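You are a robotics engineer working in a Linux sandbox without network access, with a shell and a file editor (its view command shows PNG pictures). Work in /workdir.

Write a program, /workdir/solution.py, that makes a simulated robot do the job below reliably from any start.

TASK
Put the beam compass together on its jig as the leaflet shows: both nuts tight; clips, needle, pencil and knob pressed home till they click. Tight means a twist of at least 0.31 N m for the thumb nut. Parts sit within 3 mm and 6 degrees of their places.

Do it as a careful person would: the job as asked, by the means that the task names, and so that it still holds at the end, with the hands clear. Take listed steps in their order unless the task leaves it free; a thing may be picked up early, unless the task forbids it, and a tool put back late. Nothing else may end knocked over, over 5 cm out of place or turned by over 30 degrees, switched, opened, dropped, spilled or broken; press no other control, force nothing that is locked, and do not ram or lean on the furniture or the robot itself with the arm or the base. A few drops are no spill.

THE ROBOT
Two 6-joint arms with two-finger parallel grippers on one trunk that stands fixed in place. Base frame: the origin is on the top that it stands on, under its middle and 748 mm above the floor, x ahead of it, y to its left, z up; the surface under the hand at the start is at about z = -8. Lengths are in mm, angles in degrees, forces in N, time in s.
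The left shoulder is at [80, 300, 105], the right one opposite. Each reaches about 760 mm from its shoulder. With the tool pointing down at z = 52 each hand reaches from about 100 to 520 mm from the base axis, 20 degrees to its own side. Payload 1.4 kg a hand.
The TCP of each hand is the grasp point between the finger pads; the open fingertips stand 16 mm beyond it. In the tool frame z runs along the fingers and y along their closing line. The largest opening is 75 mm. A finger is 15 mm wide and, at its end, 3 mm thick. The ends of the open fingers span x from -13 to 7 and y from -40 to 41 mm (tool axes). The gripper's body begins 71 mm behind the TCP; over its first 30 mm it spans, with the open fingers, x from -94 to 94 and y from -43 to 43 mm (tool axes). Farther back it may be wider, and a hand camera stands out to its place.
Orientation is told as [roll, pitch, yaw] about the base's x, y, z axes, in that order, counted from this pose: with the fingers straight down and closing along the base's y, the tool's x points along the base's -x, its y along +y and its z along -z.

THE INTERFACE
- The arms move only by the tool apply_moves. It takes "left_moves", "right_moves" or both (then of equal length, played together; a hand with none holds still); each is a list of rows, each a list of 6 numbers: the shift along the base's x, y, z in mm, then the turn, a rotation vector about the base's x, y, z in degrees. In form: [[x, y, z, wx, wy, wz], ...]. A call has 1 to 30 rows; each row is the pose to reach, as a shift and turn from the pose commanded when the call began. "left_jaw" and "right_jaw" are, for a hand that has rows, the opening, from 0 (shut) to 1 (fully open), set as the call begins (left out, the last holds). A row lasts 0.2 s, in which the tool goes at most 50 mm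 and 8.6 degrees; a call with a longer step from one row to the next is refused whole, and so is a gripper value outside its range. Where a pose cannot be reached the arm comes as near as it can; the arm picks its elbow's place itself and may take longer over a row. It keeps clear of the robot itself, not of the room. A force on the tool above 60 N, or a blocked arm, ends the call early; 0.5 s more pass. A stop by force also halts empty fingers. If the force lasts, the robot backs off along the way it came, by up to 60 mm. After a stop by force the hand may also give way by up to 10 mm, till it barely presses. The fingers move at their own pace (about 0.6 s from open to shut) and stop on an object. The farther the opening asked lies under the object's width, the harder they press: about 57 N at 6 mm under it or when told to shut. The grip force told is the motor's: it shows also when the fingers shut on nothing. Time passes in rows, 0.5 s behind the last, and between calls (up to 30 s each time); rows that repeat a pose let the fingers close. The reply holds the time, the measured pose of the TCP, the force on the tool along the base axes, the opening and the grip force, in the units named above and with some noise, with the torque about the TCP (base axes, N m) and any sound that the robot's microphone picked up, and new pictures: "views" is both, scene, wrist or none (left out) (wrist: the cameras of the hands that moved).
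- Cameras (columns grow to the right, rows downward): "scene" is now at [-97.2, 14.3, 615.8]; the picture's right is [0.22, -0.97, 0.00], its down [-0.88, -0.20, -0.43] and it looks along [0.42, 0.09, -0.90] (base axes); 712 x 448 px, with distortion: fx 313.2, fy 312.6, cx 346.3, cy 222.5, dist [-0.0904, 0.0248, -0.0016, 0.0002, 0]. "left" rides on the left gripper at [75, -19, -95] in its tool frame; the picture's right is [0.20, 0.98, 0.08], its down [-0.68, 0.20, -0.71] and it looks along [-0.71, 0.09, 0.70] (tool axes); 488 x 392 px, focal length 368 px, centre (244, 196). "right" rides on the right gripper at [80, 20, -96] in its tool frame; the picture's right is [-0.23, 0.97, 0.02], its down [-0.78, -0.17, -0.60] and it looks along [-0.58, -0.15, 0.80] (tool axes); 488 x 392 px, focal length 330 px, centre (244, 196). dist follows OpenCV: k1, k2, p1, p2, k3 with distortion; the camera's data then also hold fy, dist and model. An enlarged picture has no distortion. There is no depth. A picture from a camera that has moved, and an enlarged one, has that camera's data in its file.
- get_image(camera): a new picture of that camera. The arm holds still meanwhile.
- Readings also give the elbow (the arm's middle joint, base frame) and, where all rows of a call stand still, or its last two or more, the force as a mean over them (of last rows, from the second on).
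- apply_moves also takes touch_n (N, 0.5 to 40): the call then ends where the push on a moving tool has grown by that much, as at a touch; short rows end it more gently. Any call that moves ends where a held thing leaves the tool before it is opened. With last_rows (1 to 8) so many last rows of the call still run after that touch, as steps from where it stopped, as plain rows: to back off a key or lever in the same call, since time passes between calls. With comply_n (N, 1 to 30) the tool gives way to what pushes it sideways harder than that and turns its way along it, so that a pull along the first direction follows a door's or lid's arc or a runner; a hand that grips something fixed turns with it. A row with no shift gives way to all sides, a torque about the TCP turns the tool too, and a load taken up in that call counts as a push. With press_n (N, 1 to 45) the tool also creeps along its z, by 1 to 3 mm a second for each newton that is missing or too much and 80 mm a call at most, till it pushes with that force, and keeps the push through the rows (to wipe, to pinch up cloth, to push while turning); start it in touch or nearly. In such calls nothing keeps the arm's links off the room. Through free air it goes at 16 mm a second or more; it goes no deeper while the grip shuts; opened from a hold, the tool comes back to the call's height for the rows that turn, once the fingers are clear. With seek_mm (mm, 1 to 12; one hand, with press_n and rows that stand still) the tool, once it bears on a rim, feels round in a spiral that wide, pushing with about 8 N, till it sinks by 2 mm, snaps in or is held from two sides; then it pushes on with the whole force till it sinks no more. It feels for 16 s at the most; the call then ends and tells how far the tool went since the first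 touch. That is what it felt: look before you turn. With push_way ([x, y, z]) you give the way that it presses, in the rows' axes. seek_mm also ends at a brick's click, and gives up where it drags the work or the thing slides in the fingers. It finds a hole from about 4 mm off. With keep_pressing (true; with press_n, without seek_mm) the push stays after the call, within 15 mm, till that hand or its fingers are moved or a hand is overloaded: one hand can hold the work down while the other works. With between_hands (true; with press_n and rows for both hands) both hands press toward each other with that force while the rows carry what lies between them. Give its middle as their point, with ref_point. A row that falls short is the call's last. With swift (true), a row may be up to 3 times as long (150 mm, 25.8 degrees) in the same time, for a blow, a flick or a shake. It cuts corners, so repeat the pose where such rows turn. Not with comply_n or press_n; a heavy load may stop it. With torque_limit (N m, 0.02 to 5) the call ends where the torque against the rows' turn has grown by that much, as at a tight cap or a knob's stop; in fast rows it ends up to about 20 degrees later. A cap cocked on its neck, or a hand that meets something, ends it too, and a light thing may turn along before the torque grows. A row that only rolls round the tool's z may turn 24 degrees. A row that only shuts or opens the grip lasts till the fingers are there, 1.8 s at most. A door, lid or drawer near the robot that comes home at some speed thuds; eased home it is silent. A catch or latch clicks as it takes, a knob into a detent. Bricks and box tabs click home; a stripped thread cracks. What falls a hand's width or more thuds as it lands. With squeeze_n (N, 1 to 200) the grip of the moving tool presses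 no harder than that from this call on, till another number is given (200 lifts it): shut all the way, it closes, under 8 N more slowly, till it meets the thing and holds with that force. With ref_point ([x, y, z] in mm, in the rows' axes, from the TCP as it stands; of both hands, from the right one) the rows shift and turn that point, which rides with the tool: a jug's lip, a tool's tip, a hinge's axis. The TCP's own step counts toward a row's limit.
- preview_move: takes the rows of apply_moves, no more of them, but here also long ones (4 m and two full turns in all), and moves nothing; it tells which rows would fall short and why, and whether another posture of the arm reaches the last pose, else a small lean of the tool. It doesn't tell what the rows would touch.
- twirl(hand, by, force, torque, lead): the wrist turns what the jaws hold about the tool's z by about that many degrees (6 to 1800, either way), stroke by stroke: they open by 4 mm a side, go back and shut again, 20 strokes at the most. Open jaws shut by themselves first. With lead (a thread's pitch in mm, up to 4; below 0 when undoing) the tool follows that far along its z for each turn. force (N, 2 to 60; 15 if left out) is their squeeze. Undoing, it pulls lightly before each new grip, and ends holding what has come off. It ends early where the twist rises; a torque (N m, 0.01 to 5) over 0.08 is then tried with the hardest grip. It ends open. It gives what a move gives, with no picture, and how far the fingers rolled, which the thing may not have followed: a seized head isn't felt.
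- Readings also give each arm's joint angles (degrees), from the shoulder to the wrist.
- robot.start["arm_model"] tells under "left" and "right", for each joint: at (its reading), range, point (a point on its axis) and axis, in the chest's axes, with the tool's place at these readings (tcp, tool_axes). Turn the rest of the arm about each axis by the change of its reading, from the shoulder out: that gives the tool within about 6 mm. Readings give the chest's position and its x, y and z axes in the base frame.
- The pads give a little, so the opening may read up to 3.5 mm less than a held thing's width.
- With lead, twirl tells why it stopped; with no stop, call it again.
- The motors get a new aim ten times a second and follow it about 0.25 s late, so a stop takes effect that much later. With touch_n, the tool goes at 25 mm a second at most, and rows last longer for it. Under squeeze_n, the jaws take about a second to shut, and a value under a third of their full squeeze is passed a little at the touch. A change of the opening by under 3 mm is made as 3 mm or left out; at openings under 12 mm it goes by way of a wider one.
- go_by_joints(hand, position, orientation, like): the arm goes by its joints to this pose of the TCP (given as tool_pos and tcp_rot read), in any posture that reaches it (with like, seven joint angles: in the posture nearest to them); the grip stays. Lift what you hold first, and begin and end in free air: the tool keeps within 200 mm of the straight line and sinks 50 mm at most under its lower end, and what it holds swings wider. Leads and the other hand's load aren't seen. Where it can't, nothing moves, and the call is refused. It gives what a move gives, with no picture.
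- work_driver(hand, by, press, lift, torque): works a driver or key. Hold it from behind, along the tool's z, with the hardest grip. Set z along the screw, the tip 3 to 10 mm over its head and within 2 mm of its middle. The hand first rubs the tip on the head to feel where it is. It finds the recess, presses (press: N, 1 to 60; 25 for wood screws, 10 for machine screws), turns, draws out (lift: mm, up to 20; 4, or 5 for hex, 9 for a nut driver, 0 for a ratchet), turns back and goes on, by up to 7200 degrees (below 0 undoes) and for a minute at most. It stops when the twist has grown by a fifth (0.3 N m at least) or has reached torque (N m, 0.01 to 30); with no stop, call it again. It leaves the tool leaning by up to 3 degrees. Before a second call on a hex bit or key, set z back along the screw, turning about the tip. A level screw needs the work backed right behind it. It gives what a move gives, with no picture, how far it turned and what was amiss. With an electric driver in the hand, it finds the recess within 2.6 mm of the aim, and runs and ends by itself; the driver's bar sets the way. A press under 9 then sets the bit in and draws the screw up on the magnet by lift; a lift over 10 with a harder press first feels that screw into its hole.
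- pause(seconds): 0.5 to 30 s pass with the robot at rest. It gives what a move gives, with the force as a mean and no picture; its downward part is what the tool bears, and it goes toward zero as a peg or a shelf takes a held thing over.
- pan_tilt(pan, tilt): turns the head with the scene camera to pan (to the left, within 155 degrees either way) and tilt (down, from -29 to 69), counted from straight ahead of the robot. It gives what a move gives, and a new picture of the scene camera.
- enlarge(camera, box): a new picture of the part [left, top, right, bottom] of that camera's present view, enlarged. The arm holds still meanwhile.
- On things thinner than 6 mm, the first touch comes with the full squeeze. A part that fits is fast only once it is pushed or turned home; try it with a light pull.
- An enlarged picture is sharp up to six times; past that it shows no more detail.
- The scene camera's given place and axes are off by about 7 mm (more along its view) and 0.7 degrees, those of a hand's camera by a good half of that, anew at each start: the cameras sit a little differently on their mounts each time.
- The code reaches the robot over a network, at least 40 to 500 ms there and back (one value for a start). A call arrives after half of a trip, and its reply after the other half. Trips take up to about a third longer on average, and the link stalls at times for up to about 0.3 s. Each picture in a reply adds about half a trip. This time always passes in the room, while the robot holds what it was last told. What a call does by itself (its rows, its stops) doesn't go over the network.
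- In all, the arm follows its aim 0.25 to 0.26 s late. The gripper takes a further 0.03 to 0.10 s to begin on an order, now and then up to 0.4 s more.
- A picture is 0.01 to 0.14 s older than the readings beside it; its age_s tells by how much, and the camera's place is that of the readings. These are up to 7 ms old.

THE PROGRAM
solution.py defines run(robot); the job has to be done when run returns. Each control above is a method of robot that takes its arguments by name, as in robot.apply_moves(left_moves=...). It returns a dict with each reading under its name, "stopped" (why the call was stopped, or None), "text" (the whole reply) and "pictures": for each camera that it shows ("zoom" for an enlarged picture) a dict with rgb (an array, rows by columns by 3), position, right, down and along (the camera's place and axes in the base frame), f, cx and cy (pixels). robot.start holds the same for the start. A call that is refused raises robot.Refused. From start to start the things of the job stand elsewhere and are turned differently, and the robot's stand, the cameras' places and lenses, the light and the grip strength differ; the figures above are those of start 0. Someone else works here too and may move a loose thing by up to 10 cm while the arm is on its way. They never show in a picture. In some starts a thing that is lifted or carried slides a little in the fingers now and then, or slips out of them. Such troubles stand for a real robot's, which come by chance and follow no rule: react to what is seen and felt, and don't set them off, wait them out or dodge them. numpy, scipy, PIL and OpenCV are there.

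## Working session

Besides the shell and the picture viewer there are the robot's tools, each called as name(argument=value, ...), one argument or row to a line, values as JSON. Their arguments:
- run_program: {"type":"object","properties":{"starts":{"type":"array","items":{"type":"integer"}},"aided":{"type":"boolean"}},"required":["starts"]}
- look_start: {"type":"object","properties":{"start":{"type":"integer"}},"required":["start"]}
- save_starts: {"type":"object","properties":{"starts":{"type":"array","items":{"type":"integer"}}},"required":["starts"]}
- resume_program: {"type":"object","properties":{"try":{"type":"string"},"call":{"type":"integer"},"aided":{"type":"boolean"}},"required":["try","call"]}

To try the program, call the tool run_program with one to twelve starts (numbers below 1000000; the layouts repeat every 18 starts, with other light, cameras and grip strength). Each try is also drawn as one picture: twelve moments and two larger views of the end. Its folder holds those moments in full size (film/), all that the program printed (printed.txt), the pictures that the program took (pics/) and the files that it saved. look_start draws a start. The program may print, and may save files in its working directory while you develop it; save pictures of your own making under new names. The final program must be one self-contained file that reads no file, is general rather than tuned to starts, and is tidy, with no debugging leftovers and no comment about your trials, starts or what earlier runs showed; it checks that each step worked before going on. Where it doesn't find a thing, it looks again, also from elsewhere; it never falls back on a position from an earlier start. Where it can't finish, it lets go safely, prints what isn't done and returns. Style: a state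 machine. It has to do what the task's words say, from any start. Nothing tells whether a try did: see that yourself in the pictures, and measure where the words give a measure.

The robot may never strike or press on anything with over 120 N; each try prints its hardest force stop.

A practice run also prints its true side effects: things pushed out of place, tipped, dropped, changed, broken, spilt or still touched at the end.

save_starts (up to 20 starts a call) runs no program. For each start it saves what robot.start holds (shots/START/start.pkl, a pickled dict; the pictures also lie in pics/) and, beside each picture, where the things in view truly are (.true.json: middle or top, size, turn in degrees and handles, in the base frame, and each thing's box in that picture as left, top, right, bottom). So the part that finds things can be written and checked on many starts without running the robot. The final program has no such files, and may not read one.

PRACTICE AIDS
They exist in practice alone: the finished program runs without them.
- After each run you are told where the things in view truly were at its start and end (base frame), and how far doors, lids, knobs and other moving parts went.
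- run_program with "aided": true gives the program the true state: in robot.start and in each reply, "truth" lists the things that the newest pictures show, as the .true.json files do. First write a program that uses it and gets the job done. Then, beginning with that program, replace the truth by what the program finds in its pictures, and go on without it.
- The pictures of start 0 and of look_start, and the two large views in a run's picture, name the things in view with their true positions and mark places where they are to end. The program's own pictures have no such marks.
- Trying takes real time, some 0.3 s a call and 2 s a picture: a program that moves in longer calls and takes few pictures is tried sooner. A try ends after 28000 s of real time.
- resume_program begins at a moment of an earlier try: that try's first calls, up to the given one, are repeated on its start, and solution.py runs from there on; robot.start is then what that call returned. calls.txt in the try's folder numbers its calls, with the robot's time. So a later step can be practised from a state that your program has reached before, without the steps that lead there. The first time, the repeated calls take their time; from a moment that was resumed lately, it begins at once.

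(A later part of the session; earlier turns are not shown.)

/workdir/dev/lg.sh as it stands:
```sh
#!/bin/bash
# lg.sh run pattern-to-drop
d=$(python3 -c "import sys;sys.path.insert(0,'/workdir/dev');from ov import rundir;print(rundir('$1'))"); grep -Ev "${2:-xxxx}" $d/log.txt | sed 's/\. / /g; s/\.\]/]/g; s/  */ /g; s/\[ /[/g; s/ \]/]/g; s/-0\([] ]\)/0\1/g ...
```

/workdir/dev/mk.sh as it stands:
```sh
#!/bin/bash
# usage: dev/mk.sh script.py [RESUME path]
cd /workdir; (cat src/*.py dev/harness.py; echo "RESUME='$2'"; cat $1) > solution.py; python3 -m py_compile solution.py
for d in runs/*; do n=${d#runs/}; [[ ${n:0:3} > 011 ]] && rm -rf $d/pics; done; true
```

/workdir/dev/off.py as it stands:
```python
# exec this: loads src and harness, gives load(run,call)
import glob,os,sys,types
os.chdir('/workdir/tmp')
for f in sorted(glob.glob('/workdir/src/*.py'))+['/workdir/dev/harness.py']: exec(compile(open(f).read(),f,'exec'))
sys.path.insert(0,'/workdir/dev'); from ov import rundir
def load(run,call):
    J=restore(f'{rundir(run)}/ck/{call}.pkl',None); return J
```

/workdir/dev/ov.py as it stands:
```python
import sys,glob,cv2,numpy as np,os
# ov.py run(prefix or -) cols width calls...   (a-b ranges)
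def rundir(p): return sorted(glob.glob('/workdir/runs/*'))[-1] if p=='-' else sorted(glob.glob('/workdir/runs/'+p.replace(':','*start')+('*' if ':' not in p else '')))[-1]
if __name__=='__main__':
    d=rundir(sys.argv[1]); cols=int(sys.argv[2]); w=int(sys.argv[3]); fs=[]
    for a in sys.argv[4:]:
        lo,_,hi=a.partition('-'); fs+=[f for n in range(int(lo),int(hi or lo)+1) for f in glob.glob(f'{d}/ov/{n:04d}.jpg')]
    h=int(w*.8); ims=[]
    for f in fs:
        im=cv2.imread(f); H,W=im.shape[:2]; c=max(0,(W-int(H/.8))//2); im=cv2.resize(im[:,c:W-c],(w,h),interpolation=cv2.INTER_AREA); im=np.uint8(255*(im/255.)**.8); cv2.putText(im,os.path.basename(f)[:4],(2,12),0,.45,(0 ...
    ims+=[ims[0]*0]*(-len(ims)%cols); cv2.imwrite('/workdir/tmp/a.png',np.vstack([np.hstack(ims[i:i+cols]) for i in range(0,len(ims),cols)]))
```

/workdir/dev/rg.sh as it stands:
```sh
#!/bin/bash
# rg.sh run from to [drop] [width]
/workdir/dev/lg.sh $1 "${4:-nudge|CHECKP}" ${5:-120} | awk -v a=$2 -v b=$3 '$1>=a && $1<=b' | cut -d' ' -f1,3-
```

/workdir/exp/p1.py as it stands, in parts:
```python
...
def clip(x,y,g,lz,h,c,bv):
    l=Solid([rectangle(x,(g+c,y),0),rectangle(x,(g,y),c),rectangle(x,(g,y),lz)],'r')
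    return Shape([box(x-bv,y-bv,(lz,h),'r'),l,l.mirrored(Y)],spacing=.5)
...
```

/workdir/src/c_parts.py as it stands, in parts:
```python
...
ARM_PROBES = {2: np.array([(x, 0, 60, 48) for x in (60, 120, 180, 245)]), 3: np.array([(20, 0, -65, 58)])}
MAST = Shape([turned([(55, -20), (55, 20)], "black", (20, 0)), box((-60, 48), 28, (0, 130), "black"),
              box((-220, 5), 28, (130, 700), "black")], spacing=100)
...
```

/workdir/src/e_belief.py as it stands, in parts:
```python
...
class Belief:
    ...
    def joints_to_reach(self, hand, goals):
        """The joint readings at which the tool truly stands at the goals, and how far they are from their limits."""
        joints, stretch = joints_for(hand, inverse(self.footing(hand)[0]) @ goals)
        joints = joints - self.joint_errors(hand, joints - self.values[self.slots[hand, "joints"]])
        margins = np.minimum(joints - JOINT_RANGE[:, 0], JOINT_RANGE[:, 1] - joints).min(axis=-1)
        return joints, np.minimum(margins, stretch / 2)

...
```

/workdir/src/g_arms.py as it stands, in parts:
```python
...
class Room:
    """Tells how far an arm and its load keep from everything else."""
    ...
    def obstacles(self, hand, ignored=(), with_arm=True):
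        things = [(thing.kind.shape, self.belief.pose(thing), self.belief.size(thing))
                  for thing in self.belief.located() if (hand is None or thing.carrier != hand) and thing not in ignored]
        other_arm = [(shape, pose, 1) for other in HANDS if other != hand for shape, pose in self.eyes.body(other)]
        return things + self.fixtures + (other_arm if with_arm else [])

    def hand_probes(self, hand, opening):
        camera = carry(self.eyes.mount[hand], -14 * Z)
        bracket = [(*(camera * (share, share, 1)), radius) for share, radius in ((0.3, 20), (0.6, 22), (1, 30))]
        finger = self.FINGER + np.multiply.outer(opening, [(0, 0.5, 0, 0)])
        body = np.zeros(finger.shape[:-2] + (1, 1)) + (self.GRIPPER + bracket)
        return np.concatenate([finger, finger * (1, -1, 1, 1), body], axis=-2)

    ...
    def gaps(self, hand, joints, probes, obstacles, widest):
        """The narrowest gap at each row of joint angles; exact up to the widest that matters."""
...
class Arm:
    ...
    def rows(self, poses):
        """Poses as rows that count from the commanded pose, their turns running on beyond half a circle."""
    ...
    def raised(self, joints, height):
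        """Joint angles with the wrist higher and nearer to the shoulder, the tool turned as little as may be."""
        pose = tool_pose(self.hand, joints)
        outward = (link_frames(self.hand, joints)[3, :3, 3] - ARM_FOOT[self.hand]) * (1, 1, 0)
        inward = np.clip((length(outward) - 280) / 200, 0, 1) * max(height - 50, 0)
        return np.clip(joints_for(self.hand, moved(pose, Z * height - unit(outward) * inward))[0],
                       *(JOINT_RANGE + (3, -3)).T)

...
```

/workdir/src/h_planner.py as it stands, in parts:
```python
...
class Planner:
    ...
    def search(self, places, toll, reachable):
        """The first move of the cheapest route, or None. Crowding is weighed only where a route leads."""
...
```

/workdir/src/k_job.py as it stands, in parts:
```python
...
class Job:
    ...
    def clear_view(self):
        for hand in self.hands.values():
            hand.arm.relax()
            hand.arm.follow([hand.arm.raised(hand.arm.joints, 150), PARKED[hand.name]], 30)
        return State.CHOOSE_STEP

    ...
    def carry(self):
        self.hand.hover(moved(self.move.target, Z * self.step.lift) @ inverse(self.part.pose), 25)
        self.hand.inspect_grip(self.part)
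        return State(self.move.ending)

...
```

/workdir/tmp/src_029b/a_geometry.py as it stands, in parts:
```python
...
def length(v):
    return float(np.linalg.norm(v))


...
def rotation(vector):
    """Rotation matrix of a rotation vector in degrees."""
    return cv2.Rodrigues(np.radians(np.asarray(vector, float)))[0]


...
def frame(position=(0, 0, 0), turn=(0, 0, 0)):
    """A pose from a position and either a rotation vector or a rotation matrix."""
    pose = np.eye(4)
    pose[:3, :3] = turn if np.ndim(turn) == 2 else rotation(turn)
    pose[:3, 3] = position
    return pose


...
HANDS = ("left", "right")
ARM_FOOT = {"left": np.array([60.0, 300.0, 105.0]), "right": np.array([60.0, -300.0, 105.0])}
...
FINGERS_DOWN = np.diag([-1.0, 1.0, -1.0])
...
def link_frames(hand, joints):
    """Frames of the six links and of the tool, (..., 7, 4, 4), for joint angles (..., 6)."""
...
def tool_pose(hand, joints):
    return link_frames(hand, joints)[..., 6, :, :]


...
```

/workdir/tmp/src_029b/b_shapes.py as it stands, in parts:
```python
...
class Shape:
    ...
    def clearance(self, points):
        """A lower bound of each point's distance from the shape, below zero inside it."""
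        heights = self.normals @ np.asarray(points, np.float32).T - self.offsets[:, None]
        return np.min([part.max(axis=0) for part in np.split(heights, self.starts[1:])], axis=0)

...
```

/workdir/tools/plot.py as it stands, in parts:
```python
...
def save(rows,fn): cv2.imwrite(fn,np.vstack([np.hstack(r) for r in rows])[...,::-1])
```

```bash
cd /workdir; dev/rg.sh 030:2 77 690 'nudge|CHECKP|prev|CALL|miss' 130 | grep 'see right' | awk '{split($(NF-1),a,"mm"); if (a[1]>2.5 || $1<94) print}' | head -40; head -22 runs/030_start2/lags.txt | awk '$1==1{print $2,"|",$3,$4,$5,$6,$7,$8}'
```

```text
83 see right jig True [0.64 e0.67 c0.99 sh0.86 su7] [0.64 e0.66 c0.98 sh0.86 su5] d 39.8mm 6.6deg
86 see right jig True [0.71 e0.81 c0.91 sh0.80 su23] d 11.4mm 1.0deg
89 see right jig True [0.77 e0.82 c0.95 sh0.91 su11] d 3.8mm 1.0deg
91 see right jig True [0.88 e0.90 c0.98 sh0.68 su2] d 0.7mm 0.2deg
93 see right jig True [0.80 e0.83 c0.97 sh1.00 su8] d 3.3mm 0.4deg
206 see right beam board True [0.78 e0.85 c0.99 sh0.33 su22] d 6.9mm 0.3deg
217 see right beam True [0.65 e0.65 c1.00 sh0.67 su2] [0.81 e0.85 c1.00 sh0.66 su11] d 3.4mm 5.2deg
230 see right beam True [0.84 e0.89 c0.96 sh0.23 su10] d 3.5mm 2.4deg
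635 see right beam board True [0.58 e0.67 c0.96 sh0.32 su27] [0.69 e0.71 c0.96 sh0.32 su3] d 5.1mm 0.8deg
663 see right clip 1 True [0.67 e0.70 c0.90 sh1.00 su4] d 6.0mm 2.4deg
670 see right leaflet True [0.76 e0.87 c1.00 sh0.28 su37] d 5.5mm 1.6deg
679 see right clip 1 True [0.60 e0.60 c1.00 sh0.82 su1] [0.71 e0.72 c0.97 sh0.96 su3] d 4.4mm 7.1deg
690 see right jig True [0.36 e0.40 c0.82 sh0.04 su1] [0.62 e0.74 c0.94 sh0.07 su33] d 18.6mm 1.2deg
30.0 | -15.07 -15.36 -19.73 -11.72 0.27 0.9
33.0 | 34.64 5.52 3.84 -16.62 24.24 -16.1
33.0 | 61.98 -14.32 25.53 -40.25 -15.84 101.5
33.0 | 8.88 -44.1 43.95 -35.65 52.87 -106.7
33.0 | 60.28 -10.75 20.54 -35.3 -4.42 -99.59
33.0 | 73.44 -34.59 27.96 -18.13 -21.95 11.51
33.0 | -15.16 -14.6 -20.4 -11.9 0.33 0.1
```

```bash
cd /workdir; dev/rg.sh 030:5 740 1060 'nudge|CHECKP|prev|miss|see .* True' 110 | grep -v 'None d' | head -60
```

```text
775 PLAN clip 1 right set_down cost 41.0 open 23 lean 33/30 cpu 4.5
778 see right pencil False [0.06 e0.09 c0.41 sh0.83 su3] [0.12 e0.16 c0.50 sh0.74 su4] d 0.0mm 0.0deg
786 CALL apply_moves {'swift': False} the right forearm leant on something, up to 10 N
793 see right clip 1 False [0.06 e0.10 c0.22 sh0.75 su3] [0.52 e0.64 c0.95 sh0.82 su36] d 0.0mm 0.0deg
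793 TROUBLE take the clip 1 is not where it should be
805 exam scene clip 1 0.81 [138 -258 -4] up [-1 0 0]
899 see left beam board False [0.23 e0.32 c0.62 sh0.46 su15] [0.51 e0.60 c0.78 sh0.42 su11] d 0.0mm 0.0d
900 exam left clip 1 0.82 [140 -260 -7] up [-1 0 0]
900 PLAN clip 1 left insert cost 25.9 open 35 lean 33/60 cpu 6.3
916 PLAN clip 1 left insert cost 22.4 open 23 lean 25/67 cpu 1.6
919 CALL apply_moves {'swift': False, 'left_jaw': 0.6666666666666666} left hand out of reach, approached
920 TROUBLE take the left arm did not get there: out of reach
963 see left beam board False [0.29 e0.45 c0.88 sh0.35 su46] [0.57 e0.61 c0.90 sh0.34 su6] d 0.0mm 0.0de
963 see left pencil None [0.02 e0.04 c0.00 sh0.18 su1] d 0.0mm 0.0deg
964 exam left clip 1 0.82 [139 -259 -9] up [-1 0 0]
964 PLAN clip 1 left insert cost 22.6 open 35 lean 33/60 cpu 2.9
988 PLAN clip 1 left insert cost 25.4 open 28 lean 33/60 cpu 2.0
992 see left beam board False [0.28 e0.46 c0.89 sh0.32 su54] [0.55 e0.60 c0.92 sh0.32 su7] d 0.0mm 0.0de
992 see left pencil None [0.02 e0.04 c0.00 sh0.18 su1] d 0.0mm 0.0deg
1006 CALL apply_moves {'swift': False} left hand out of reach, approached as far as the arm can: row 1 (
1007 TROUBLE take the left arm did not get there: out of reach
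1040 CALL apply_moves {'swift': False, 'left_jaw': 0.6666666666666666} left hand out of reach, approache
1041 TROUBLE approach the left arm did not get there: out of reach
```

```bash
cd /workdir; grep SURVEY runs/030_start5/log.txt | sed 's/\. / /g; s/  */ /g'; python3 - <<'E'
import json,glob
for s in range(18):
    f=glob.glob(f'/workdir/shots/{s}/pics/*scene*.true.json')
    if not f: continue
    t=json.load(open(f[0])); t=t if isinstance(t,list) else t.get('things',t)
    print(s,[(x['name'].split()[-1],[int(v) for v in x['centre']]) for x in t if x['name'].split()[-1] in('clip','knob') and x['centre'][2]<7])
E
ls runs/030_start5/ov | awk '$1>"0735" && $1<"0800"' | tr '\n' ' ' | sed 's/.jpg//g'
```

```text
54 49s SURVEY 0.953 jig[265 4 32.] leaflet[576 2 118.] beam board[ 317 -263 18.] needle head[388 104 14.] pencil head[388 248 22.] pad 1[317 295 5.] pad 2[299 215 9.] nut 1[380 168 3.] nut 2[285 321 4.] pencil[ 222 -283 49.] needle[ 192 -216 48.] clip 1[ 170 -263 -13.] clip 2[ 304 -174 -9.] knob[ 364 -209 -8.] beam[ 322 -311 6.] head board[317 253 -10.]
0 [('knob', [407, -66, 5])]
1 [('clip', [400, 49, 1]), ('knob', [305, 61, 6])]
2 [('clip', [394, -75, 6])]
3 [('clip', [198, -269, -1]), ('knob', [426, -120, 4])]
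4 [('clip', [418, -116, -1]), ('knob', [457, -90, 3])]
5 [('clip', [303, -171, -2]), ('clip', [164, -259, -2])]
6 [('clip', [380, -89, 0])]
7 [('clip', [457, -251, 2])]
8 [('clip', [235, -138, 4])]
9 []
10 [('clip', [277, -245, 5]), ('clip', [230, -199, -3]), ('knob', [395, -37, 1])]
11 []
12 [('clip', [359, -37, 3])]
13 [('clip', [415, -126, 0]), ('knob', [183, -75, 4])]
14 []
15 []
16 [('clip', [455, -243, -1])]
17 [('knob', [197, -296, 3])]
0778 0779 0781 0783 0785 0787 0789 0791 0793 0799 
```

```bash
cd /workdir; ls runs/030_start5/ov | awk '$1>"0690" && $1<"0736"' | tr '\n' ' ' | sed 's/.jpg//g'; dev/rg.sh 030:5 700 776 'nudge|CHECKP|miss|prev' 110 | tail -8; dev/rg.sh 030:5 700 776 | grep -c preview; python3 - <<'E'
from PIL import Image
import glob
a=Image.open(glob.glob('/workdir/shots/5/pics/*scene.png')[0]).convert('RGB'); b=Image.open('/workdir/runs/030_start5/ov/0778.jpg')
o=Image.new('RGB',(a.width+b.width,a.height)); o.paste(a,(0,0)); o.paste(b,(a.width,0)); o.save('/workdir/tmp/a.png')
E
```

```text
0692 0694 0696 0710 0712 0713 0714 0715 0720 0721 715 see scene clip 1 True [0.71 e0.80 c0.89 sh1.00 su17] d 3.1mm 0.1deg
720 see left beam board True [0.58 e0.64 c0.82 sh0.38 su4] [0.59 e0.64 c0.81 sh0.38 su1] d 1.6mm 0.3deg
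720 see left pencil True [0.72 e0.83 c0.79 sh0.68 su15] d 6.8mm 0.6deg
720 see left needle True [0.73 e0.80 c0.80 sh0.84 su4] d 1.3mm 1.5deg
721 exam left clip 1 0.86 [168 -259 -8] up [-1 0 0]
721 see left clip 1 True [0.91 e0.92 c0.99 sh0.45 su0] d 0.3mm 0.1deg
721 PLAN clip 1 left insert cost 26.9 open 35 lean 36/52 cpu 2.9
775 PLAN clip 1 right set_down cost 41.0 open 23 lean 33/30 cpu 4.5
50
```

View /workdir/tmp/a.png

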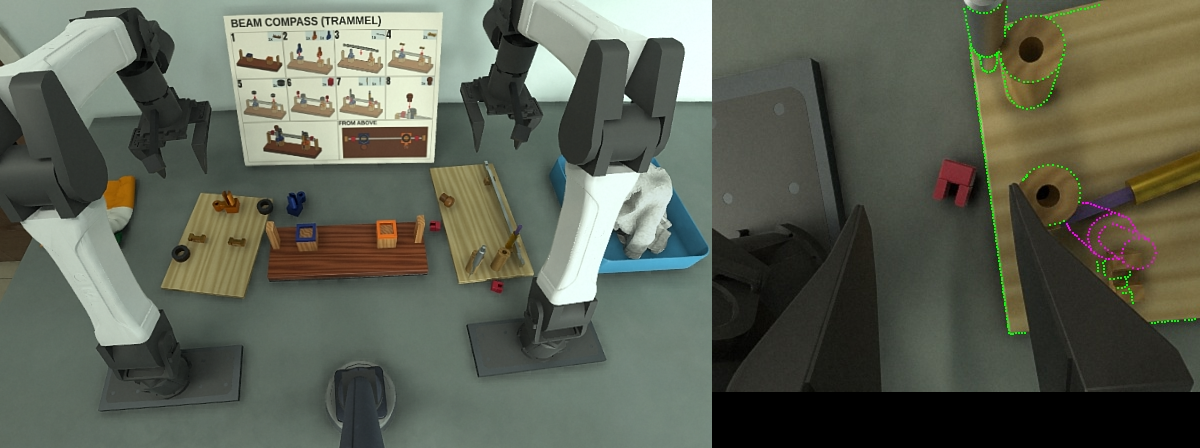

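```bash
cd /workdir; dev/rg.sh 030:8 590 1035 'nudge|CHECKP|prev|miss|see' 110 | tail -52 | awk '{printf "%s; ", $0} END{print ""}'; dev/rg.sh 030:8 1005 1035 'nudge|CHECKP|prev|jig' 110 | tail -12
```

```text
616 aim 3 0.8; 617 dip 9.1 6.6 [-0.3 -2.2 2.7]; 618 INSERT clip 1 [0.1 -0.2 7.3 -2.1 -0.9 -0.2]; 624 TROUBLE place the clip 1 sticks on its way down; 629 PLAN clip 1 left insert cost 11.1 open 0 lean 61/60 cpu 0.8; 640 aim 3 0.6; 641 dip 8.8 6.3 [-1.2 0.5 1.9]; 642 INSERT clip 1 [0 -0.5 7.1 -1.4 -0.3 -0.1]; 648 TROUBLE place the clip 1 sticks on its way down; 661 dip 9.2 8.0 [-0.4 1.5 1.8]; 675 exam left clip 1 0.87 [234 -135 1] up [-1 0.1 0]; 675 PLAN clip 1 left insert cost 15.4 open 37 lean 46/45 cpu 3.4; 679 PLAN clip 1 left insert cost 18.0 open 37 lean 46/45 cpu 2.2; 701 aim 6 9.4; 701 TROUBLE take the left hand does not get into place; 722 exam left clip 1 0.8 [234 -134 -2] up [-1 0 -0.1]; 722 PLAN clip 1 left insert cost 21.5 open 37 lean 19/75 cpu 3.4; 726 PLAN clip 1 left insert cost 22.4 open 37 lean 19/75 cpu 1.9; 749 PLAN clip 1 left insert cost 20.4 open 0 lean 13/76 cpu 0.7; 785 aim 15 2.8; 786 dip 12.4 -0.4 [0.4 3.2 5.4]; 788 dip 14.6 -0.6 [-2.3 1.1 6.8]; 790 dip -4.5 -6.3 [-1.6 -1.3 1.3]; 820 aim 15 1.8; 821 dip 13.6 -0.2 [-1.1 1.7 5.5]; 823 dip 15.7 0.2 [0.1 0 5.4]; 825 dip -4.5 -4.7 [-3.3 -1.4 1.6]; 855 aim 15 2.0; 856 dip 13.8 1.3 [-1 0.5 5]; 858 dip 14.9 2.1 [0 0.2 2.9]; 860 dip -4.5 -1.3 [1.4 2 -2.6]; 890 aim 15 1.7; 891 dip 13.4 -0.3 [-1.4 3.5 4.7]; 893 dip 15.8 0.4 [-3.7 -0.9 9.3]; 895 dip -4.5 -2.1 [0.3 -0.7 -1.7]; 925 aim 15 2.1; 926 dip 14.2 1.0 [-0.1 4.2 5.4]; 928 dip 15.3 1.2 [-1.9 -0.1 8.5]; 930 dip -4.5 -1.6 [1 0 -2.3]; 960 aim 15 1.8; 961 dip 13.6 0.8 [-1.9 2.8 6.9]; 963 dip 14.6 1.2 [-2.6 -0.3 7.1]; 965 dip -4.5 -4.2 [2.8 2.2 -2.2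]; 995 aim 15 1.9; 996 dip 13.4 0.0 [-1 0.4 5.5]; 998 dip 15.5 -0.0 [-1.7 0.4 7.4]; 1000 dip -4.5 -3.0 [-2 -0.7 0.4]; 1030 aim 15 2.2; 1031 dip 14.0 0.8 [-1 2 6.2]; 1033 dip 15.0 1.7 [-0.5 -1.1 3.8]; 1035 dip -4.5 -1.8 [1.7 1.4 -2.8]; 1035 TROUBLE insert the clip 1 does not enter; 
1030 see left beam True [0.73 e0.86 c0.64 sh0.13 su0] d 0.0mm 0.0deg
1030 see left clip 1 True [0.78 e0.81 c0.91 sh0.53 su0] d 0.0mm 0.0deg
1030 miss [0.49 -0.85 3.81 0.08 1.5 -0.63] F [-0.6 1.7 2.1]
1030 aim 15 2.2
1031 dip 14.0 0.8 [-1 2 6.2]
1032 see left beam True [0.64 e0.80 c0.52 sh0.14 su1] [0.66 e0.82 c0.52 sh0.14 su0] d 0.2mm 0.0deg
1032 see left clip 1 True [0.74 e0.78 c0.89 sh0.53 su0] d 0.1mm 0.0deg
1033 dip 15.0 1.7 [-0.5 -1.1 3.8]
1034 see left beam True [0.82 e0.90 c0.79 sh0.15 su1] d 0.2mm 0.2deg
1034 see left clip 1 True [0.69 e0.73 c0.86 sh0.53 su0] d 0.2mm 0.2deg
1035 dip -4.5 -1.8 [1.7 1.4 -2.8]
1035 TROUBLE insert the clip 1 does not enter
```

```bash
cd /workdir; dev/rg.sh 030:8 618 625 'nudge|CHECKP|prev|jig' 110; grep -E 'see scene clip' runs/030_start8/log.txt | awk '$1>600 && $1<1035{printf "%s ",$1}'; python3 dev/ov.py 030:8 4 400 622 633 1001 1032
```

```text
618 see left beam True [0.71 e0.82 c0.67 sh0.11 su1] d 0.1mm 0.2deg
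618 see left clip 1 True [0.77 e0.80 c0.91 sh0.44 su0] d 0.1mm 0.2deg
618 INSERT clip 1 [0.1 -0.2 7.3 -2.1 -0.9 -0.2]
620 see left beam True [0.78 e0.89 c0.69 sh0.11 su1] d 0.1mm 0.2deg
620 see left clip 1 True [0.79 e0.82 c0.91 sh0.43 su0] d 0.1mm 0.1deg
622 see left beam True [0.77 e0.88 c0.70 sh0.11 su0] d 0.0mm 0.1deg
622 see left clip 1 True [0.78 e0.82 c0.88 sh0.43 su0] d 0.0mm 0.1deg
624 see left beam True [0.76 e0.87 c0.69 sh0.11 su0] d 0.0mm 0.1deg
624 see left clip 1 True [0.78 e0.82 c0.89 sh0.43 su0] d 0.0mm 0.0deg
624 TROUBLE place the clip 1 sticks on its way down
609 611 633 635 666 709 754 756 791 826 861 896 931 966 1001 
```

View /workdir/tmp/a.png

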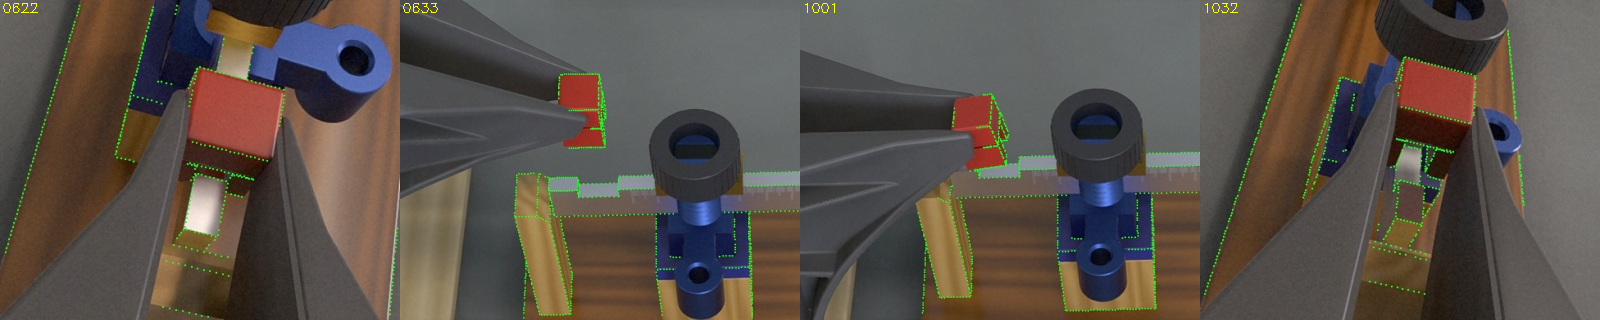

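```bash
cd /workdir; cat dev/ed.py; dev/rg.sh 030:1 0 70 'see' | grep 'pad 2 [0-9]'; dev/rg.sh 030:9 0 70 'see' | grep 'nut 2 [0-9]'; grep -h SURVEY runs/030_start{1,9}/log.txt | sed 's/\. / /g; s/  */ /g' | cut -c1-400;  dev/lg.sh 030:10 'see|nudge|photo|miss|CHECKP|push|dip| wind|prev' | tail -22 | head -14
```

```text
def ed(name,*pairs):
    import glob
    p=glob.glob(f'/workdir/src/{name}_*.py')[0] if len(name)==1 else '/workdir/'+name; s=open(p).read()
    for a,b in zip(pairs[::2],pairs[1::2]):
        if isinstance(a,tuple):
            i=s.index(a[0]); j=s.index(a[1],i) if a[1] else len(s); s=s[:i]+b+s[j:]
        else:
            assert a in s,(name,a); s=s.replace(a,b)
    open(p,'w').write(s)
35 exam scene pad 2 0 [454 530 2] up [-0.3 0.8 0.4]
36 exam scene pad 2 0 [554 436 -2] up [0 1 0]
37 exam scene pad 2 0 [567 515 -2] up [0 1 0]
38 exam scene pad 2 0.3 [551 413 7] up [-0.2 0.9 -0.2]
39 exam scene pad 2 0.12 [632 637 -6] up [0 0.8 -0.6]
47 exam scene pad 2 0 [557 440 -2] up [0 1 0]
48 exam scene pad 2 0.15 [566 496 -3] up [0 0.8 -0.5]
49 exam scene pad 2 0 [468 539 -5] up [0 0 1]
50 exam scene pad 2 0 [677 772 -2] up [0 1 0]
51 exam scene pad 2 0 [556 413 -2] up [0 1 0]
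67 exam scene pad 2 0.43 [248 -45 -11] up [-0.3 0 1]
68 exam scene pad 2 0.67 [224 -78 28] up [-0.9 0.5 0]
69 exam scene pad 2 0.34 [392 -101 21] up [-0.3 0.9 0.1]
70 exam scene pad 2 0.22 [253 5 -4] up [0 0 1]
87 76s SURVEY 1.013 jig[352 227 32.] leaflet[666 238 120.] beam board[330 -52 18.] needle head[529 479 20.] pencil head[541 416 18.] pad 1[432 468 1.] pad 2[220 -77 35.] nut 1[520 330 -9.] nut 2[382 574 -2.] pencil[210 -40 60.] needle[216 11 54.] clip 1[263 -5 -4.] clip 2[411 52 -16.] knob[316 65 -12.] beam[ 323 -100 12.] head board[447 490 -10.]
129 111s SURVEY 0.936 jig[349 324 30.] leaflet[622 243 121.] beam board[321 42 15.] needle head[483 409 13.] pencil head MISSING pad 1[419 633 -6.] pad 2[401 560 -4.] nut 1[337 516 -10.] nut 2[ 528 -683 20.] pencil[207 60 55.] needle MISSING clip 1[325 35 -4.] clip 2[398 43 -3.] knob[423 204 -17.] beam[319 -2 7.] head board[408 586 -13.]
453 597s exam scene pad 1 0.27 [378 687 13] up [-0.5 0.4 0.8]
453 597s TROUBLE approach no hand can bring the pad 1 to its place
457 621s TROUBLE approach no hand can bring the pad 1 to its place
461 624s TROUBLE approach no hand can bring the pad 1 to its place
465 627s TROUBLE approach no hand can bring the pad 1 to its place
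469 630s TROUBLE approach no hand can bring the pad 1 to its place
469 630s Traceback (most recent call last):
 File "solution.py", line 2610, in g
 File "solution.py", line 2395, in approach
 File "solution.py", line 2333, in choose_move
<run_path>.Trouble: no hand can bring the pad 1 to its place

During handling of the above exception, another exception occurred:
```

```bash
cd /workdir; dev/rg.sh 030:10 270 453 'see|nudge|photo|miss|CHECKP|push| wind|prev| 0 \[' 100 | tail -32;  cat exp/why.py | head -30
```

```text
314 dip 6.3 3.3 [0.9 -0.8 0.7]
315 INSERT beam [0.1 -0.1 28.4 -0.4 -0.6 0]
319 PLACE beam [-0.5 -0.4 3.4 0 0.1 -0.1]
321 VERIFY beam [-0.4 0.1 0.3 0.5 -0.3 0.2]
330 exam left pad 1 0.89 [269 285 13] up [0 0 1]
330 PLAN pad 1 left insert cost 3.0 open 50 lean 9/7 cpu 0.8
332 PLAN pad 1 left insert cost 2.7 open 50 lean 9/7 cpu 0.0
346 PLAN pad 1 left insert cost 2.4 open 0 lean 8/6 cpu 0.0
375 aim 12 0.8
376 dip 9.4 5.9 [-1.9 2.1 2.7]
377 INSERT pad 1 [0.1 0.2 13.6 -2 1.4 -0.5]
383 TROUBLE place the pad 1 sticks on its way down
387 PLAN pad 1 left insert cost 1.7 open 0 lean 7/6 cpu 0.0
394 aim 1 0.8
395 dip 11.2 8.0 [-3.1 1.4 2.3]
396 INSERT pad 1 [-0.3 -0.1 13.6 -1.5 1.1 0.1]
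402 TROUBLE place the pad 1 sticks on its way down
410 dip 7.1 5.8 [-2.2 0.2 0.3]
417 exam scene pad 1 0.22 [281 131 63] up [-0.1 -0.3 0.9]
422 exam scene pad 1 0.61 [261 288 -2] up [0 1 -0.1]
423 exam scene pad 1 0.3 [352 543 3] up [-0.5 -0.3 0.8]
424 exam scene pad 1 0.28 [382 690 9] up [-0.5 0.3 0.8]
425 exam scene pad 1 0.23 [370 645 6] up [-0.3 0.9 0.1]
433 exam scene pad 1 0.25 [407 552 3] up [0 0.9 -0.5]
434 exam scene pad 1 0.24 [364 535 0] up [0 0.9 -0.5]
435 exam scene pad 1 0.24 [368 642 9] up [-0.3 0.9 0.1]
436 exam scene pad 1 0.27 [399 545 11] up [-0.2 0.9 0.4]
449 exam scene pad 1 -0.06 [340 -261 8] up [-0.4 -0.2 0.9]
450 exam scene pad 1 0.19 [373 653 10] up [0 1 0.2]
451 exam scene pad 1 0.33 [358 710 5] up [-0.4 0.4 0.8]
453 exam scene pad 1 0.27 [378 687 13] up [-0.5 0.4 0.8]
453 TROUBLE approach no hand can bring the pad 1 to its place
exec(open('/workdir/dev/off.py').read())
def why(J):
    B=J.belief; t=J.part; s=J.step; P=Planner(J.room,t,s.lift,J.attempt.shunned)
    if t.carrier in HANDS: P.add_present_grip()
    O=P.options(P.pose@P.twins); G=P.options(J.assembly.seat(s)@P.twins); print(t.name,t.carrier,carry(inverse(J.room.table()),J.eyes.corners(t))[:,2].min().round(1),B.pose(t)[:3,3].round(),'up',B.pose(t)[2,:3].round(2))
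    for side,h in enumerate(HANDS):
      for nm,Q in(('at',O),('goal',G)):
        o=[]
        for i in np.argsort(Q.costs[side].ravel())[:5*len(P.twins):len(P.twins)]:
            v,g=np.unravel_index(i,Q.costs[side].shape)
            if Q.costs[side,v,g]<np.inf:
                q=B.joints_to_reach(h,Q.tools[v,g])[0]; pr=J.room.hand_probes(h,P.widths[g]+8); gs=[J.room.gaps(h,q,pr,[ob],5)[0] for ob in P.obstacles]; k=np.argmin(gs); nmz=[x.name for x in J.things.values() if x.kind.shape is P.obstacles[k][0]]
                o.append(f"{Q.costs[side,v,g]:.0f}/{angle_between(Q.tools[v,g][:3,2],-Z):.0f}d/{gs[k]:.0f}{(nmz or ['fix'])[0][:8]}")
        print('  ',h,nm,*o)
for a in sys.argv[1:]:
    r,c=a.split('@'); c=int(c) if c else max(int(f[:-4]) for f in os.listdir(rundir(r)+'/ck')); print(a,end=' '); why(load(r,c))
```

```bash
cd /workdir; cat > dev/t_self.py <<'E'
def main(robot):
    J=Job(robot); J.clear_view(); rng=np.random.default_rng(0); out=[]
    for hand in HANDS:
        arm=J.hands[hand].arm; n=0
        while n<450:
            spot=np.array([rng.uniform(130,230),rng.uniform(-330,-60),rng.uniform(0,15)])
            turn=rotation(rotation(Z*rng.uniform(0,360))@X*rng.uniform(0,45))@rotation(Z*rng.uniform(0,360))@FINGERS_DOWN
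            tool=frame(spot,turn)@frame(-Z*16); q,m=J.belief.joints_to_reach(hand,tool)
            if m<3: continue
            g=J.room.gaps(hand,q,J.room.hand_probes(hand,35)[60:][-16:],J.room.obstacles(hand),60)[0]
            if not -25<g<45: continue
            poses=tool_pose(hand,np.vstack([np.linspace(arm.motors,arm.raised(q,80),7),q]))
            t=robot.preview_move(**arm.rows(poses))['text']; n+=1; out.append((hand,q,t))
    pickle.dump((out,J.eyes.mount,J.belief.joints),open('self.pkl','wb'))
E
dev/mk.sh dev/t_self.py
```

```text
(no output)
```

run_program(
  starts=[5],
)

```text
start 5: the program ran to its end; ended at 76 s after 905 calls; force stops 0; side effects: none; picture: runs/034_start5/film.png
truly, at the start (base frame, mm): needle head middle [381.0, 98.0, 17.0], turned 63.0 degrees; pencil head middle [382.0, 242.0, 26.0], turned 178.0 degrees; compass beam middle [318.0, -308.0, 15.0], turned -179.0 degrees; pressure pad middle [311.0, 290.0, 11.0], turned -101.0 degrees; pressure pad middle [296.0, 211.0, 11.0], turned -101.0 degrees; thumb nut middle [282.0, 318.0, 6.0], turned 155.0 degrees; end clip middle [303.0, -171.0, -2.0], turned -100.0 degrees; thumb nut middle [376.0, 163.0, 6.0], turned -86.0 degrees; end clip middle [164.0, -259.0, -2.0], turned 66.0 degrees; compass needle middle [189.0, -213.0, 52.0], turned 79.0 degrees; holder pencil middle [215.0, -278.0, 59.0], turned 94.0 degrees; wooden knob middle [354.0, -204.0, 11.0], turned 128.0 degrees; head board middle [310.0, 249.0, -1.0], turned -101.0 degrees; beam board middle [317.0, -262.0, 22.0], turned -89.0 degrees; flag middle [382.0, 530.0, 9.0], its own corners [[350.0, 455.0, -5.0], [324.0, 553.0, -8.0], [332.0, 618.0, -8.0], [476.0, 492.0, -7.0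]], 36% lying open; white t-shirt middle [302.0, -560.0, 30.0], its own corners (two of the hem, then the upper outer ends) [[305.0, -498.0, -4.0], [306.0, -561.0, -4.0], [206.0, -595.0, -4.0], [382.0, -515.0, -4.0]], the middle of its top edge [295.0, -650.0, -2.0], 19% lying open
truly, at the end (base frame, mm): pencil head middle [382.0, 242.0, 26.0], turned 178.0 degrees; head board middle [310.0, 249.0, -1.0], turned -101.0 degrees; flag middle [382.0, 530.0, 9.0], its own corners [[350.0, 455.0, -5.0], [324.0, 553.0, -8.0], [332.0, 618.0, -8.0], [476.0, 492.0, -7.0]], 36% lying open
```

```bash
cd /workdir; cp runs/034_start5/self.pkl tmp/; python3 - <<'E'
import pickle,re,collections
out=pickle.load(open('/workdir/tmp/self.pkl','rb'))[0]
c=collections.Counter((h,re.sub(r'[\d.]+ (mm|deg)','N',re.sub(r'\[.*?\]','',t))[:150]) for h,q,t in out)
for k,v in c.most_common(14): print(v,k)
E
sed -n 88,144p src/a_geometry.py
```

```text
359 ('left', 'every row is in reach')
292 ('right', 'every row is in reach')
94 ('right', "right hand would fall short: row 8 (row 8: the arm would meet the robot's body; short by N and Nrees; no clear posture reaches the last pose from here")
51 ('right', "right hand would fall short: row 7, 8 (row 7: the arm would meet the robot's body; short by N and Nrees; no clear posture reaches the last pose from h")
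43 ('left', 'left hand would fall short: row 8 (row 8: the arm would meet the other arm; short by N and Nrees; no clear posture reaches the last pose from here; it')
32 ('left', "left hand would fall short: row 8 (row 8: the arm would meet the robot's body; short by N and Nrees; no clear posture reaches the last pose from here;")
12 ('right', "right hand would fall short: row 8 (row 8: the arm would meet the robot's body; short by N and Nrees; another posture of the arm reaches the last pose")
5 ('left', 'left hand would fall short: row 7, 8 (row 7: the arm would meet the other arm; short by N and Nrees; no clear posture reaches the last pose from here)')
3 ('left', "left hand would fall short: row 8 (row 8: the arm would meet the robot's body; short by N and Nrees; no clear posture reaches the last pose from here)")
3 ('left', 'left hand would fall short: row 8 (row 8: the arm would meet the other arm; short by N and Nrees; no clear posture reaches the last pose from here)')
2 ('left', "left hand would fall short: row 8 (row 8: the arm would meet the robot's body; short by N and Nrees; another posture of the arm reaches the last pose)")
2 ('left', 'left hand would fall short: row 7, 8 (row 7: the arm would meet the other arm; short by N and Nrees; no clear posture reaches the last pose from here;')
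1 ('left', 'left hand would fall short: row 8 (row 8: the arm would meet the other arm; short by N and Nrees; another posture of the arm reaches the last pose)')
1 ('right', "right hand would fall short: row 7, 8 (row 7: the arm would meet the robot's body; short by N and Nrees; another posture of the arm reaches the last p")
ARM_FOOT = {"left": np.array([60.0, 300.0, 105.0]), "right": np.array([60.0, -300.0, 105.0])}
LINKS = np.array([[0, 0, 0], [20, 0, 0], [0, 0, 264], [245, 0, 60], [0, 0, -74], [0, 0, 0]], float)
JOINT_AXES = (2, 1, 1, 1, 0, 2)
JOINT_RANGE = np.array([[-145, 145], [-88, 118], [-88, 85], [-178, -2], [-88, 88], [-118, 118]], float)
FINGERS_DOWN = np.diag([-1.0, 1.0, -1.0])
WRIST_TO_TOOL = frame((-44, 0, -166.3), FINGERS_DOWN)


def link_frames(hand, joints):
    """Frames of the six links and of the tool, (..., 7, 4, 4), for joint angles (..., 6)."""
    joints = np.radians(joints)
    steps = np.zeros(joints.shape + (4, 4)) + np.eye(4)
    steps[..., :3, 3] = LINKS
    pose, frames = frame(ARM_FOOT[hand]), []
    for k, axis in enumerate(JOINT_AXES):
        i, j = (axis + 1) % 3, (axis + 2) % 3
        step = steps[..., k, :, :]
        step[..., i, i] = step[..., j, j] = np.cos(joints[..., k])
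        step[..., j, i] = np.sin(joints[..., k])
        step[..., i, j] = -step[..., j, i]
        pose = pose @ step
        frames.append(pose)
    return np.stack(frames + [pose @ WRIST_TO_TOOL], axis=-3)


def tool_pose(hand, joints):
    return link_frames(hand, joints)[..., 6, :, :]


def joint_axes(frames):
    return np.stack([frames[..., k, :3, axis] for k, axis in enumerate(JOINT_AXES)], axis=-2)


def joint_slopes(frames, point):
    """Shift of a point that rides on the tool, and turn of the tool, per degree of each joint."""
    axes = joint_axes(frames)
    return np.vstack([np.radians(np.cross(axes, point - frames[:6, :3, 3])).T, axes.T])


def joints_for(hand, poses):
    """Joint angles (elbow up) for tool poses, and the mm by which the arm could still stretch."""
    wrist = poses @ inverse(WRIST_TO_TOOL)
    x, y, z = np.moveaxis(wrist[..., :3, 3] - ARM_FOOT[hand], -1, 0)
    swing = np.arctan2(y, x)
    cos, sin = np.cos(swing)[..., None], np.sin(swing)[..., None]
    ahead = cos * wrist[..., 0, :3] + sin * wrist[..., 1, :3]
    aside = cos * wrist[..., 1, :3] - sin * wrist[..., 0, :3]
    pitch = np.arctan2(ahead[..., 2], wrist[..., 2, 2])
    lean = -np.arcsin(np.clip(aside[..., 2], -1, 1))
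    roll = np.arctan2(aside[..., 0], aside[..., 1])
    out = np.hypot(x, y) - LINKS[1, 0] - LINKS[4, 2] * np.sin(pitch)
    up = z - LINKS[4, 2] * np.cos(pitch)
    upper, fore, span = LINKS[2, 2], length(LINKS[3]), np.hypot(out, up)
    shoulder = np.arctan2(out, up) - np.arccos(np.clip((upper**2 + span**2 - fore**2) / (2 * upper * span), -1, 1))
    elbow = np.arctan2(out - upper * np.sin(shoulder), up - upper * np.cos(shoulder)) - math.atan2(*LINKS[3, ::2])
    joints = np.stack([swing, shoulder, elbow - shoulder, pitch - elbow, lean, roll], axis=-1)
    return np.degrees(joints), upper + fore - span
```

```bash
cd /workdir; cat > exp/self.py <<'E'
exec(open('/workdir/dev/off.py').read())
out,mount,joints=pickle.load(open('self.pkl','rb'))
rows=[]
for h,q,t in out:
    F=link_frames(h,q); cam=carry(mount[h],-14*Z)
    pts={'g%d'%i:carry(F[6],np.array(p[:3],float)) for i,p in enumerate(Room.GRIPPER)}; pts['cam']=carry(F[6],cam); pts['tcp']=F[6,:3,3]; pts['l3']=carry(F[3],np.array([20,0,-65.])); pts['w']=F[3,:3,3]
    y=0 if 'every' in t else 2 if 'other arm' in t else 1
    rows.append((h,q,y,pts,F))
for h in HANDS:
    R=[r for r in rows if r[0]==h]; y=np.array([r[2] for r in R])
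    feats={}
    rad=lambda p:length((p-ARM_FOOT['right'])[:2])
    feats['body']=np.array([min(rad(r[3]['g%d'%i]) for i in range(12)) for r in R])
    for k in('g12','cam','tcp','l3','w'): feats[k]=np.array([rad(r[3][k]) for r in R])
    for k in('cam','l3','w','g12'): feats['mast_'+k]=np.array([MAST.clearance(r[3][k][None])[0] for r in R])
    feats['mast_fore']=np.array([MAST.clearance(carry(r[4][2],ARM_PROBES[2][:,:3])).min() for r in R])
    for j in range(6): feats['j%d'%j]=np.array([r[1][j] for r in R]); feats['-j%d'%j]=-feats['j%d'%j]
    left=np.ones(len(R),bool); print(h,np.bincount(y))
    for _ in range(6):
        best=max(((np.sum(left&(y>0)&(f<np.sort(f[y==0])[1])),k,np.sort(f[y==0])[1]) for k,f in feats.items()))
        print('  ',best, np.bincount(y[left&(feats[best[1]]<best[2])])); left&=feats[best[1]]>=best[2]
    print('  rest',np.bincount(y[left]))
    for k in('body','cam'):
        o=np.ones(len(R),bool)&(feats['cam' if k=='body' else 'body']>110)
        print(k,[(a,int(np.sum((y>0)&o&(feats[k]//5*5==a))),int(np.sum(o&(feats[k]//5*5==a)))) for a in range(60,125,5)])
E
python3 exp/self.py
```

```text
left [359  37  54]
   (np.int64(45), 'g12', np.float64(129.89256638178907)) [ 1  7 38]
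   (np.int64(6), 'mast_fore', np.float32(34.18157)) [1 6]
   (np.int64(4), 'w', np.float64(128.45482301742007)) [1 2 2]
   (np.int64(2), 'mast_g12', np.float32(38.052635)) [1 2]
   (np.int64(2), 'body', np.float64(85.97976891268426)) [0 1 1]
   (np.int64(1), 'cam', np.float64(54.661071920218816)) [1 0 1]
  rest [354  19  12]
body [(60, 7, 7), (65, 3, 3), (70, 7, 7), (75, 6, 6), (80, 8, 9), (85, 9, 10), (90, 8, 12), (95, 5, 10), (100, 1, 5), (105, 6, 17), (110, 4, 15), (115, 2, 19), (120, 0, 18)]
cam [(60, 1, 3), (65, 1, 1), (70, 0, 4), (75, 2, 2), (80, 0, 3), (85, 0, 2), (90, 0, 2), (95, 0, 4), (100, 0, 8), (105, 0, 7), (110, 0, 7), (115, 0, 9), (120, 0, 1)]
right [292 158]
   (np.int64(71), 'body', np.float64(88.2392559824548)) [ 1 71]
   (np.int64(25), 'cam', np.float64(75.6549200613432)) [ 1 25]
   (np.int64(5), '-j0', np.float64(-98.25071879750935)) [1 5]
   (np.int64(4), '-j5', np.float64(-107.85440840014789)) [1 4]
   (np.int64(2), 'j0', np.float64(-31.68231470287645)) [1 2]
   (np.int64(2), 'g12', np.float64(108.95251008175511)) [1 2]
  rest [286  49]
body [(60, 2, 2), (65, 3, 3), (70, 7, 7), (75, 6, 6), (80, 7, 7), (85, 11, 12), (90, 12, 13), (95, 9, 12), (100, 9, 17), (105, 6, 10), (110, 5, 17), (115, 1, 5), (120, 0, 1)]
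cam [(60, 4, 4), (65, 7, 7), (70, 3, 3), (75, 3, 10), (80, 1, 9), (85, 2, 6), (90, 1, 10), (95, 0, 7), (100, 0, 15), (105, 0, 11), (110, 1, 14), (115, 1, 14), (120, 0, 10)]
```

```bash
cd /workdir; cat > exp/self2.py <<'E'
exec(open('/workdir/dev/off.py').read())
out,mount,joints=pickle.load(open('self.pkl','rb'))
R=[(h,link_frames(h,q),'every' not in t,q,t) for h,q,t in out if h=='right']; y=np.array([r[2] for r in R]); F=np.array([r[1] for r in R])
# greedy: pairs (point on tool, vertical segment in base or link-0 frame)
P=np.array([(x,yy,z) for x in range(-100,101,20) for yy in range(-40,41,20) for z in range(-190,1,20)],float)
W=np.einsum('nij,pj->npi',F[:,6,:3,:3],P)+F[:,6,None,:3,3]
feats={}
for fr in('base','l0','l1'):
    L=W-ARM_FOOT['right'] if fr=='base' else np.einsum('nji,npj->npi',F[:,int(fr[1]),:3,:3],W-F[:,int(fr[1]),None,:3,3])
    for c in itertools.product((0,20,40),(-60,-20,0,20,60) if fr=='base' else (-20,0,20),(-100,-70,-40,0) if fr!='l1' else (30,70,110)):
        feats[fr,c]=np.linalg.norm(L-c,axis=2)
left=np.ones(len(y),bool)
for _ in range(7):
    best=(0,)
    for k,f in feats.items():
        th=np.sort(f[~y],axis=0)[1]; n=((f<th)&(left&y)[:,None]).sum(axis=0); i=n.argmax()
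        if n[i]>best[0]: best=n[i],k,i,th[i]
    print(best[0],best[1],P[best[2]],round(best[3])); left&=feats[best[1]][:,best[2]]>=best[3]
print(np.bincount(y[left]))
print([ (r[3].round().astype(int).tolist(),r[1][6,:3,3].round().astype(int).tolist(),re.search(r'by ([\d.]+)',r[4])[1]) for r,l in zip(R,left&y) if l][:6])
E
python3 exp/self2.py
```

```text
102 ('l0', (0, -20, -40)) [-40.   0. -70.] 138
27 ('l1', (0, -20, 30)) [  80.    0. -130.] 74
7 ('base', (0, 60, -100)) [-40.   0. -70.] 129
5 ('base', (0, -60, -100)) [ 100.  -20. -190.] 167
5 ('base', (0, -20, -40)) [-40. -40. -50.] 106
3 ('base', (0, -60, 0)) [  80.  -20. -130.] 107
3 ('base', (0, 0, -40)) [-100.    0.  -90.] 145
[285   6]
[([45, -7, 48, -32, -6, 20], [179, -229, 24], '11.0'), ([85, 11, 29, -30, -38, -82], [148, -55, 24], '55.0'), ([105, -2, 52, -53, -39, 24], [125, -90, 26], '12.0'), ([34, 3, 44, -27, 0, 1], [163, -233, 20], '4.0'), ([111, 6, 51, -51, -42, 69], [122, -67, 25], '39.0'), ([67, -44, 67, -44, 7, 76], [146, -158, 24], '7.0')]
```

```bash
cd /workdir; cat > exp/self3.py <<'E'
exec(open('/workdir/dev/off.py').read())
out,mount,joints=pickle.load(open('self.pkl','rb'))
for h in HANDS:
    R=[(link_frames(h,q),'every' not in t,'other arm' in t) for hh,q,t in out if hh==h]; y=np.array([r[1] for r in R]); F=np.array([r[0] for r in R])
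    def d(p,zs=(0,0)):
        w=F[:,6,:3,:3]@np.array(p,float)+F[:,6,:3,3]-ARM_FOOT['right']; w[:,2]-=np.clip(w[:,2],*zs); return np.linalg.norm(w,axis=1)
    cam=d((80,0,-120),(-100,300)); ok=cam>85
    if h=='left': ok&=np.array([MAST.clearance(carry(f[2],ARM_PROBES[2][:,:3])).min()>45 and MAST.clearance(carry(f[6],np.array([[-44,0,-130.]])))[0]>60 for f in F])
    res=[]
    for p in itertools.product((-52,-44,-36),(0,),(-100,-85,-70,-55,-40)):
        for top in(-60,-40,-20,0,40,200):
            f=d(p,(-100,top))[ok]; res.append(min((np.sum((f<t)!=y[ok]),t,p,top) for t in range(110,160)))
    print(h,ok.sum(),y[ok].sum(),sorted(res)[:3])
    f=d((-44,0,-70),(-100,0)); print([(a,int(np.sum(y&ok&(f//5*5==a))),int(np.sum(ok&(f//5*5==a)))) for a in range(115,175,5)])
    o2=f>150; print('cam',[(a,int(np.sum(y&o2&(cam//10*10==a))),int(np.sum(o2&(cam//10*10==a)))) for a in range(40,120,10)])
E
python3 exp/self3.py | sed 's/np.int64//g'
```

```text
left 409 71 [((26), 141, (-36, 0, -100), 40), ((26), 141, (-36, 0, -100), 200), ((26), 142, (-36, 0, -100), 0)]
[(115, 5, 6), (120, 4, 5), (125, 7, 9), (130, 2, 9), (135, 5, 11), (140, 8, 21), (145, 4, 13), (150, 2, 19), (155, 1, 17), (160, 2, 13), (165, 2, 16), (170, 1, 11)]
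cam [(40, 0, 0), (50, 0, 0), (60, 0, 0), (70, 0, 2), (80, 3, 5), (90, 0, 5), (100, 1, 7), (110, 0, 8)]
right 400 122 [((28), 139, (-36, 0, -70), -40), ((28), 139, (-36, 0, -70), 0), ((28), 139, (-36, 0, -70), 40)]
[(115, 12, 12), (120, 15, 15), (125, 14, 15), (130, 14, 14), (135, 5, 8), (140, 4, 11), (145, 3, 19), (150, 2, 5), (155, 2, 10), (160, 4, 13), (165, 0, 11), (170, 1, 5)]
cam [(40, 1, 1), (50, 2, 2), (60, 4, 5), (70, 4, 9), (80, 11, 17), (90, 5, 21), (100, 1, 27), (110, 1, 18)]
```

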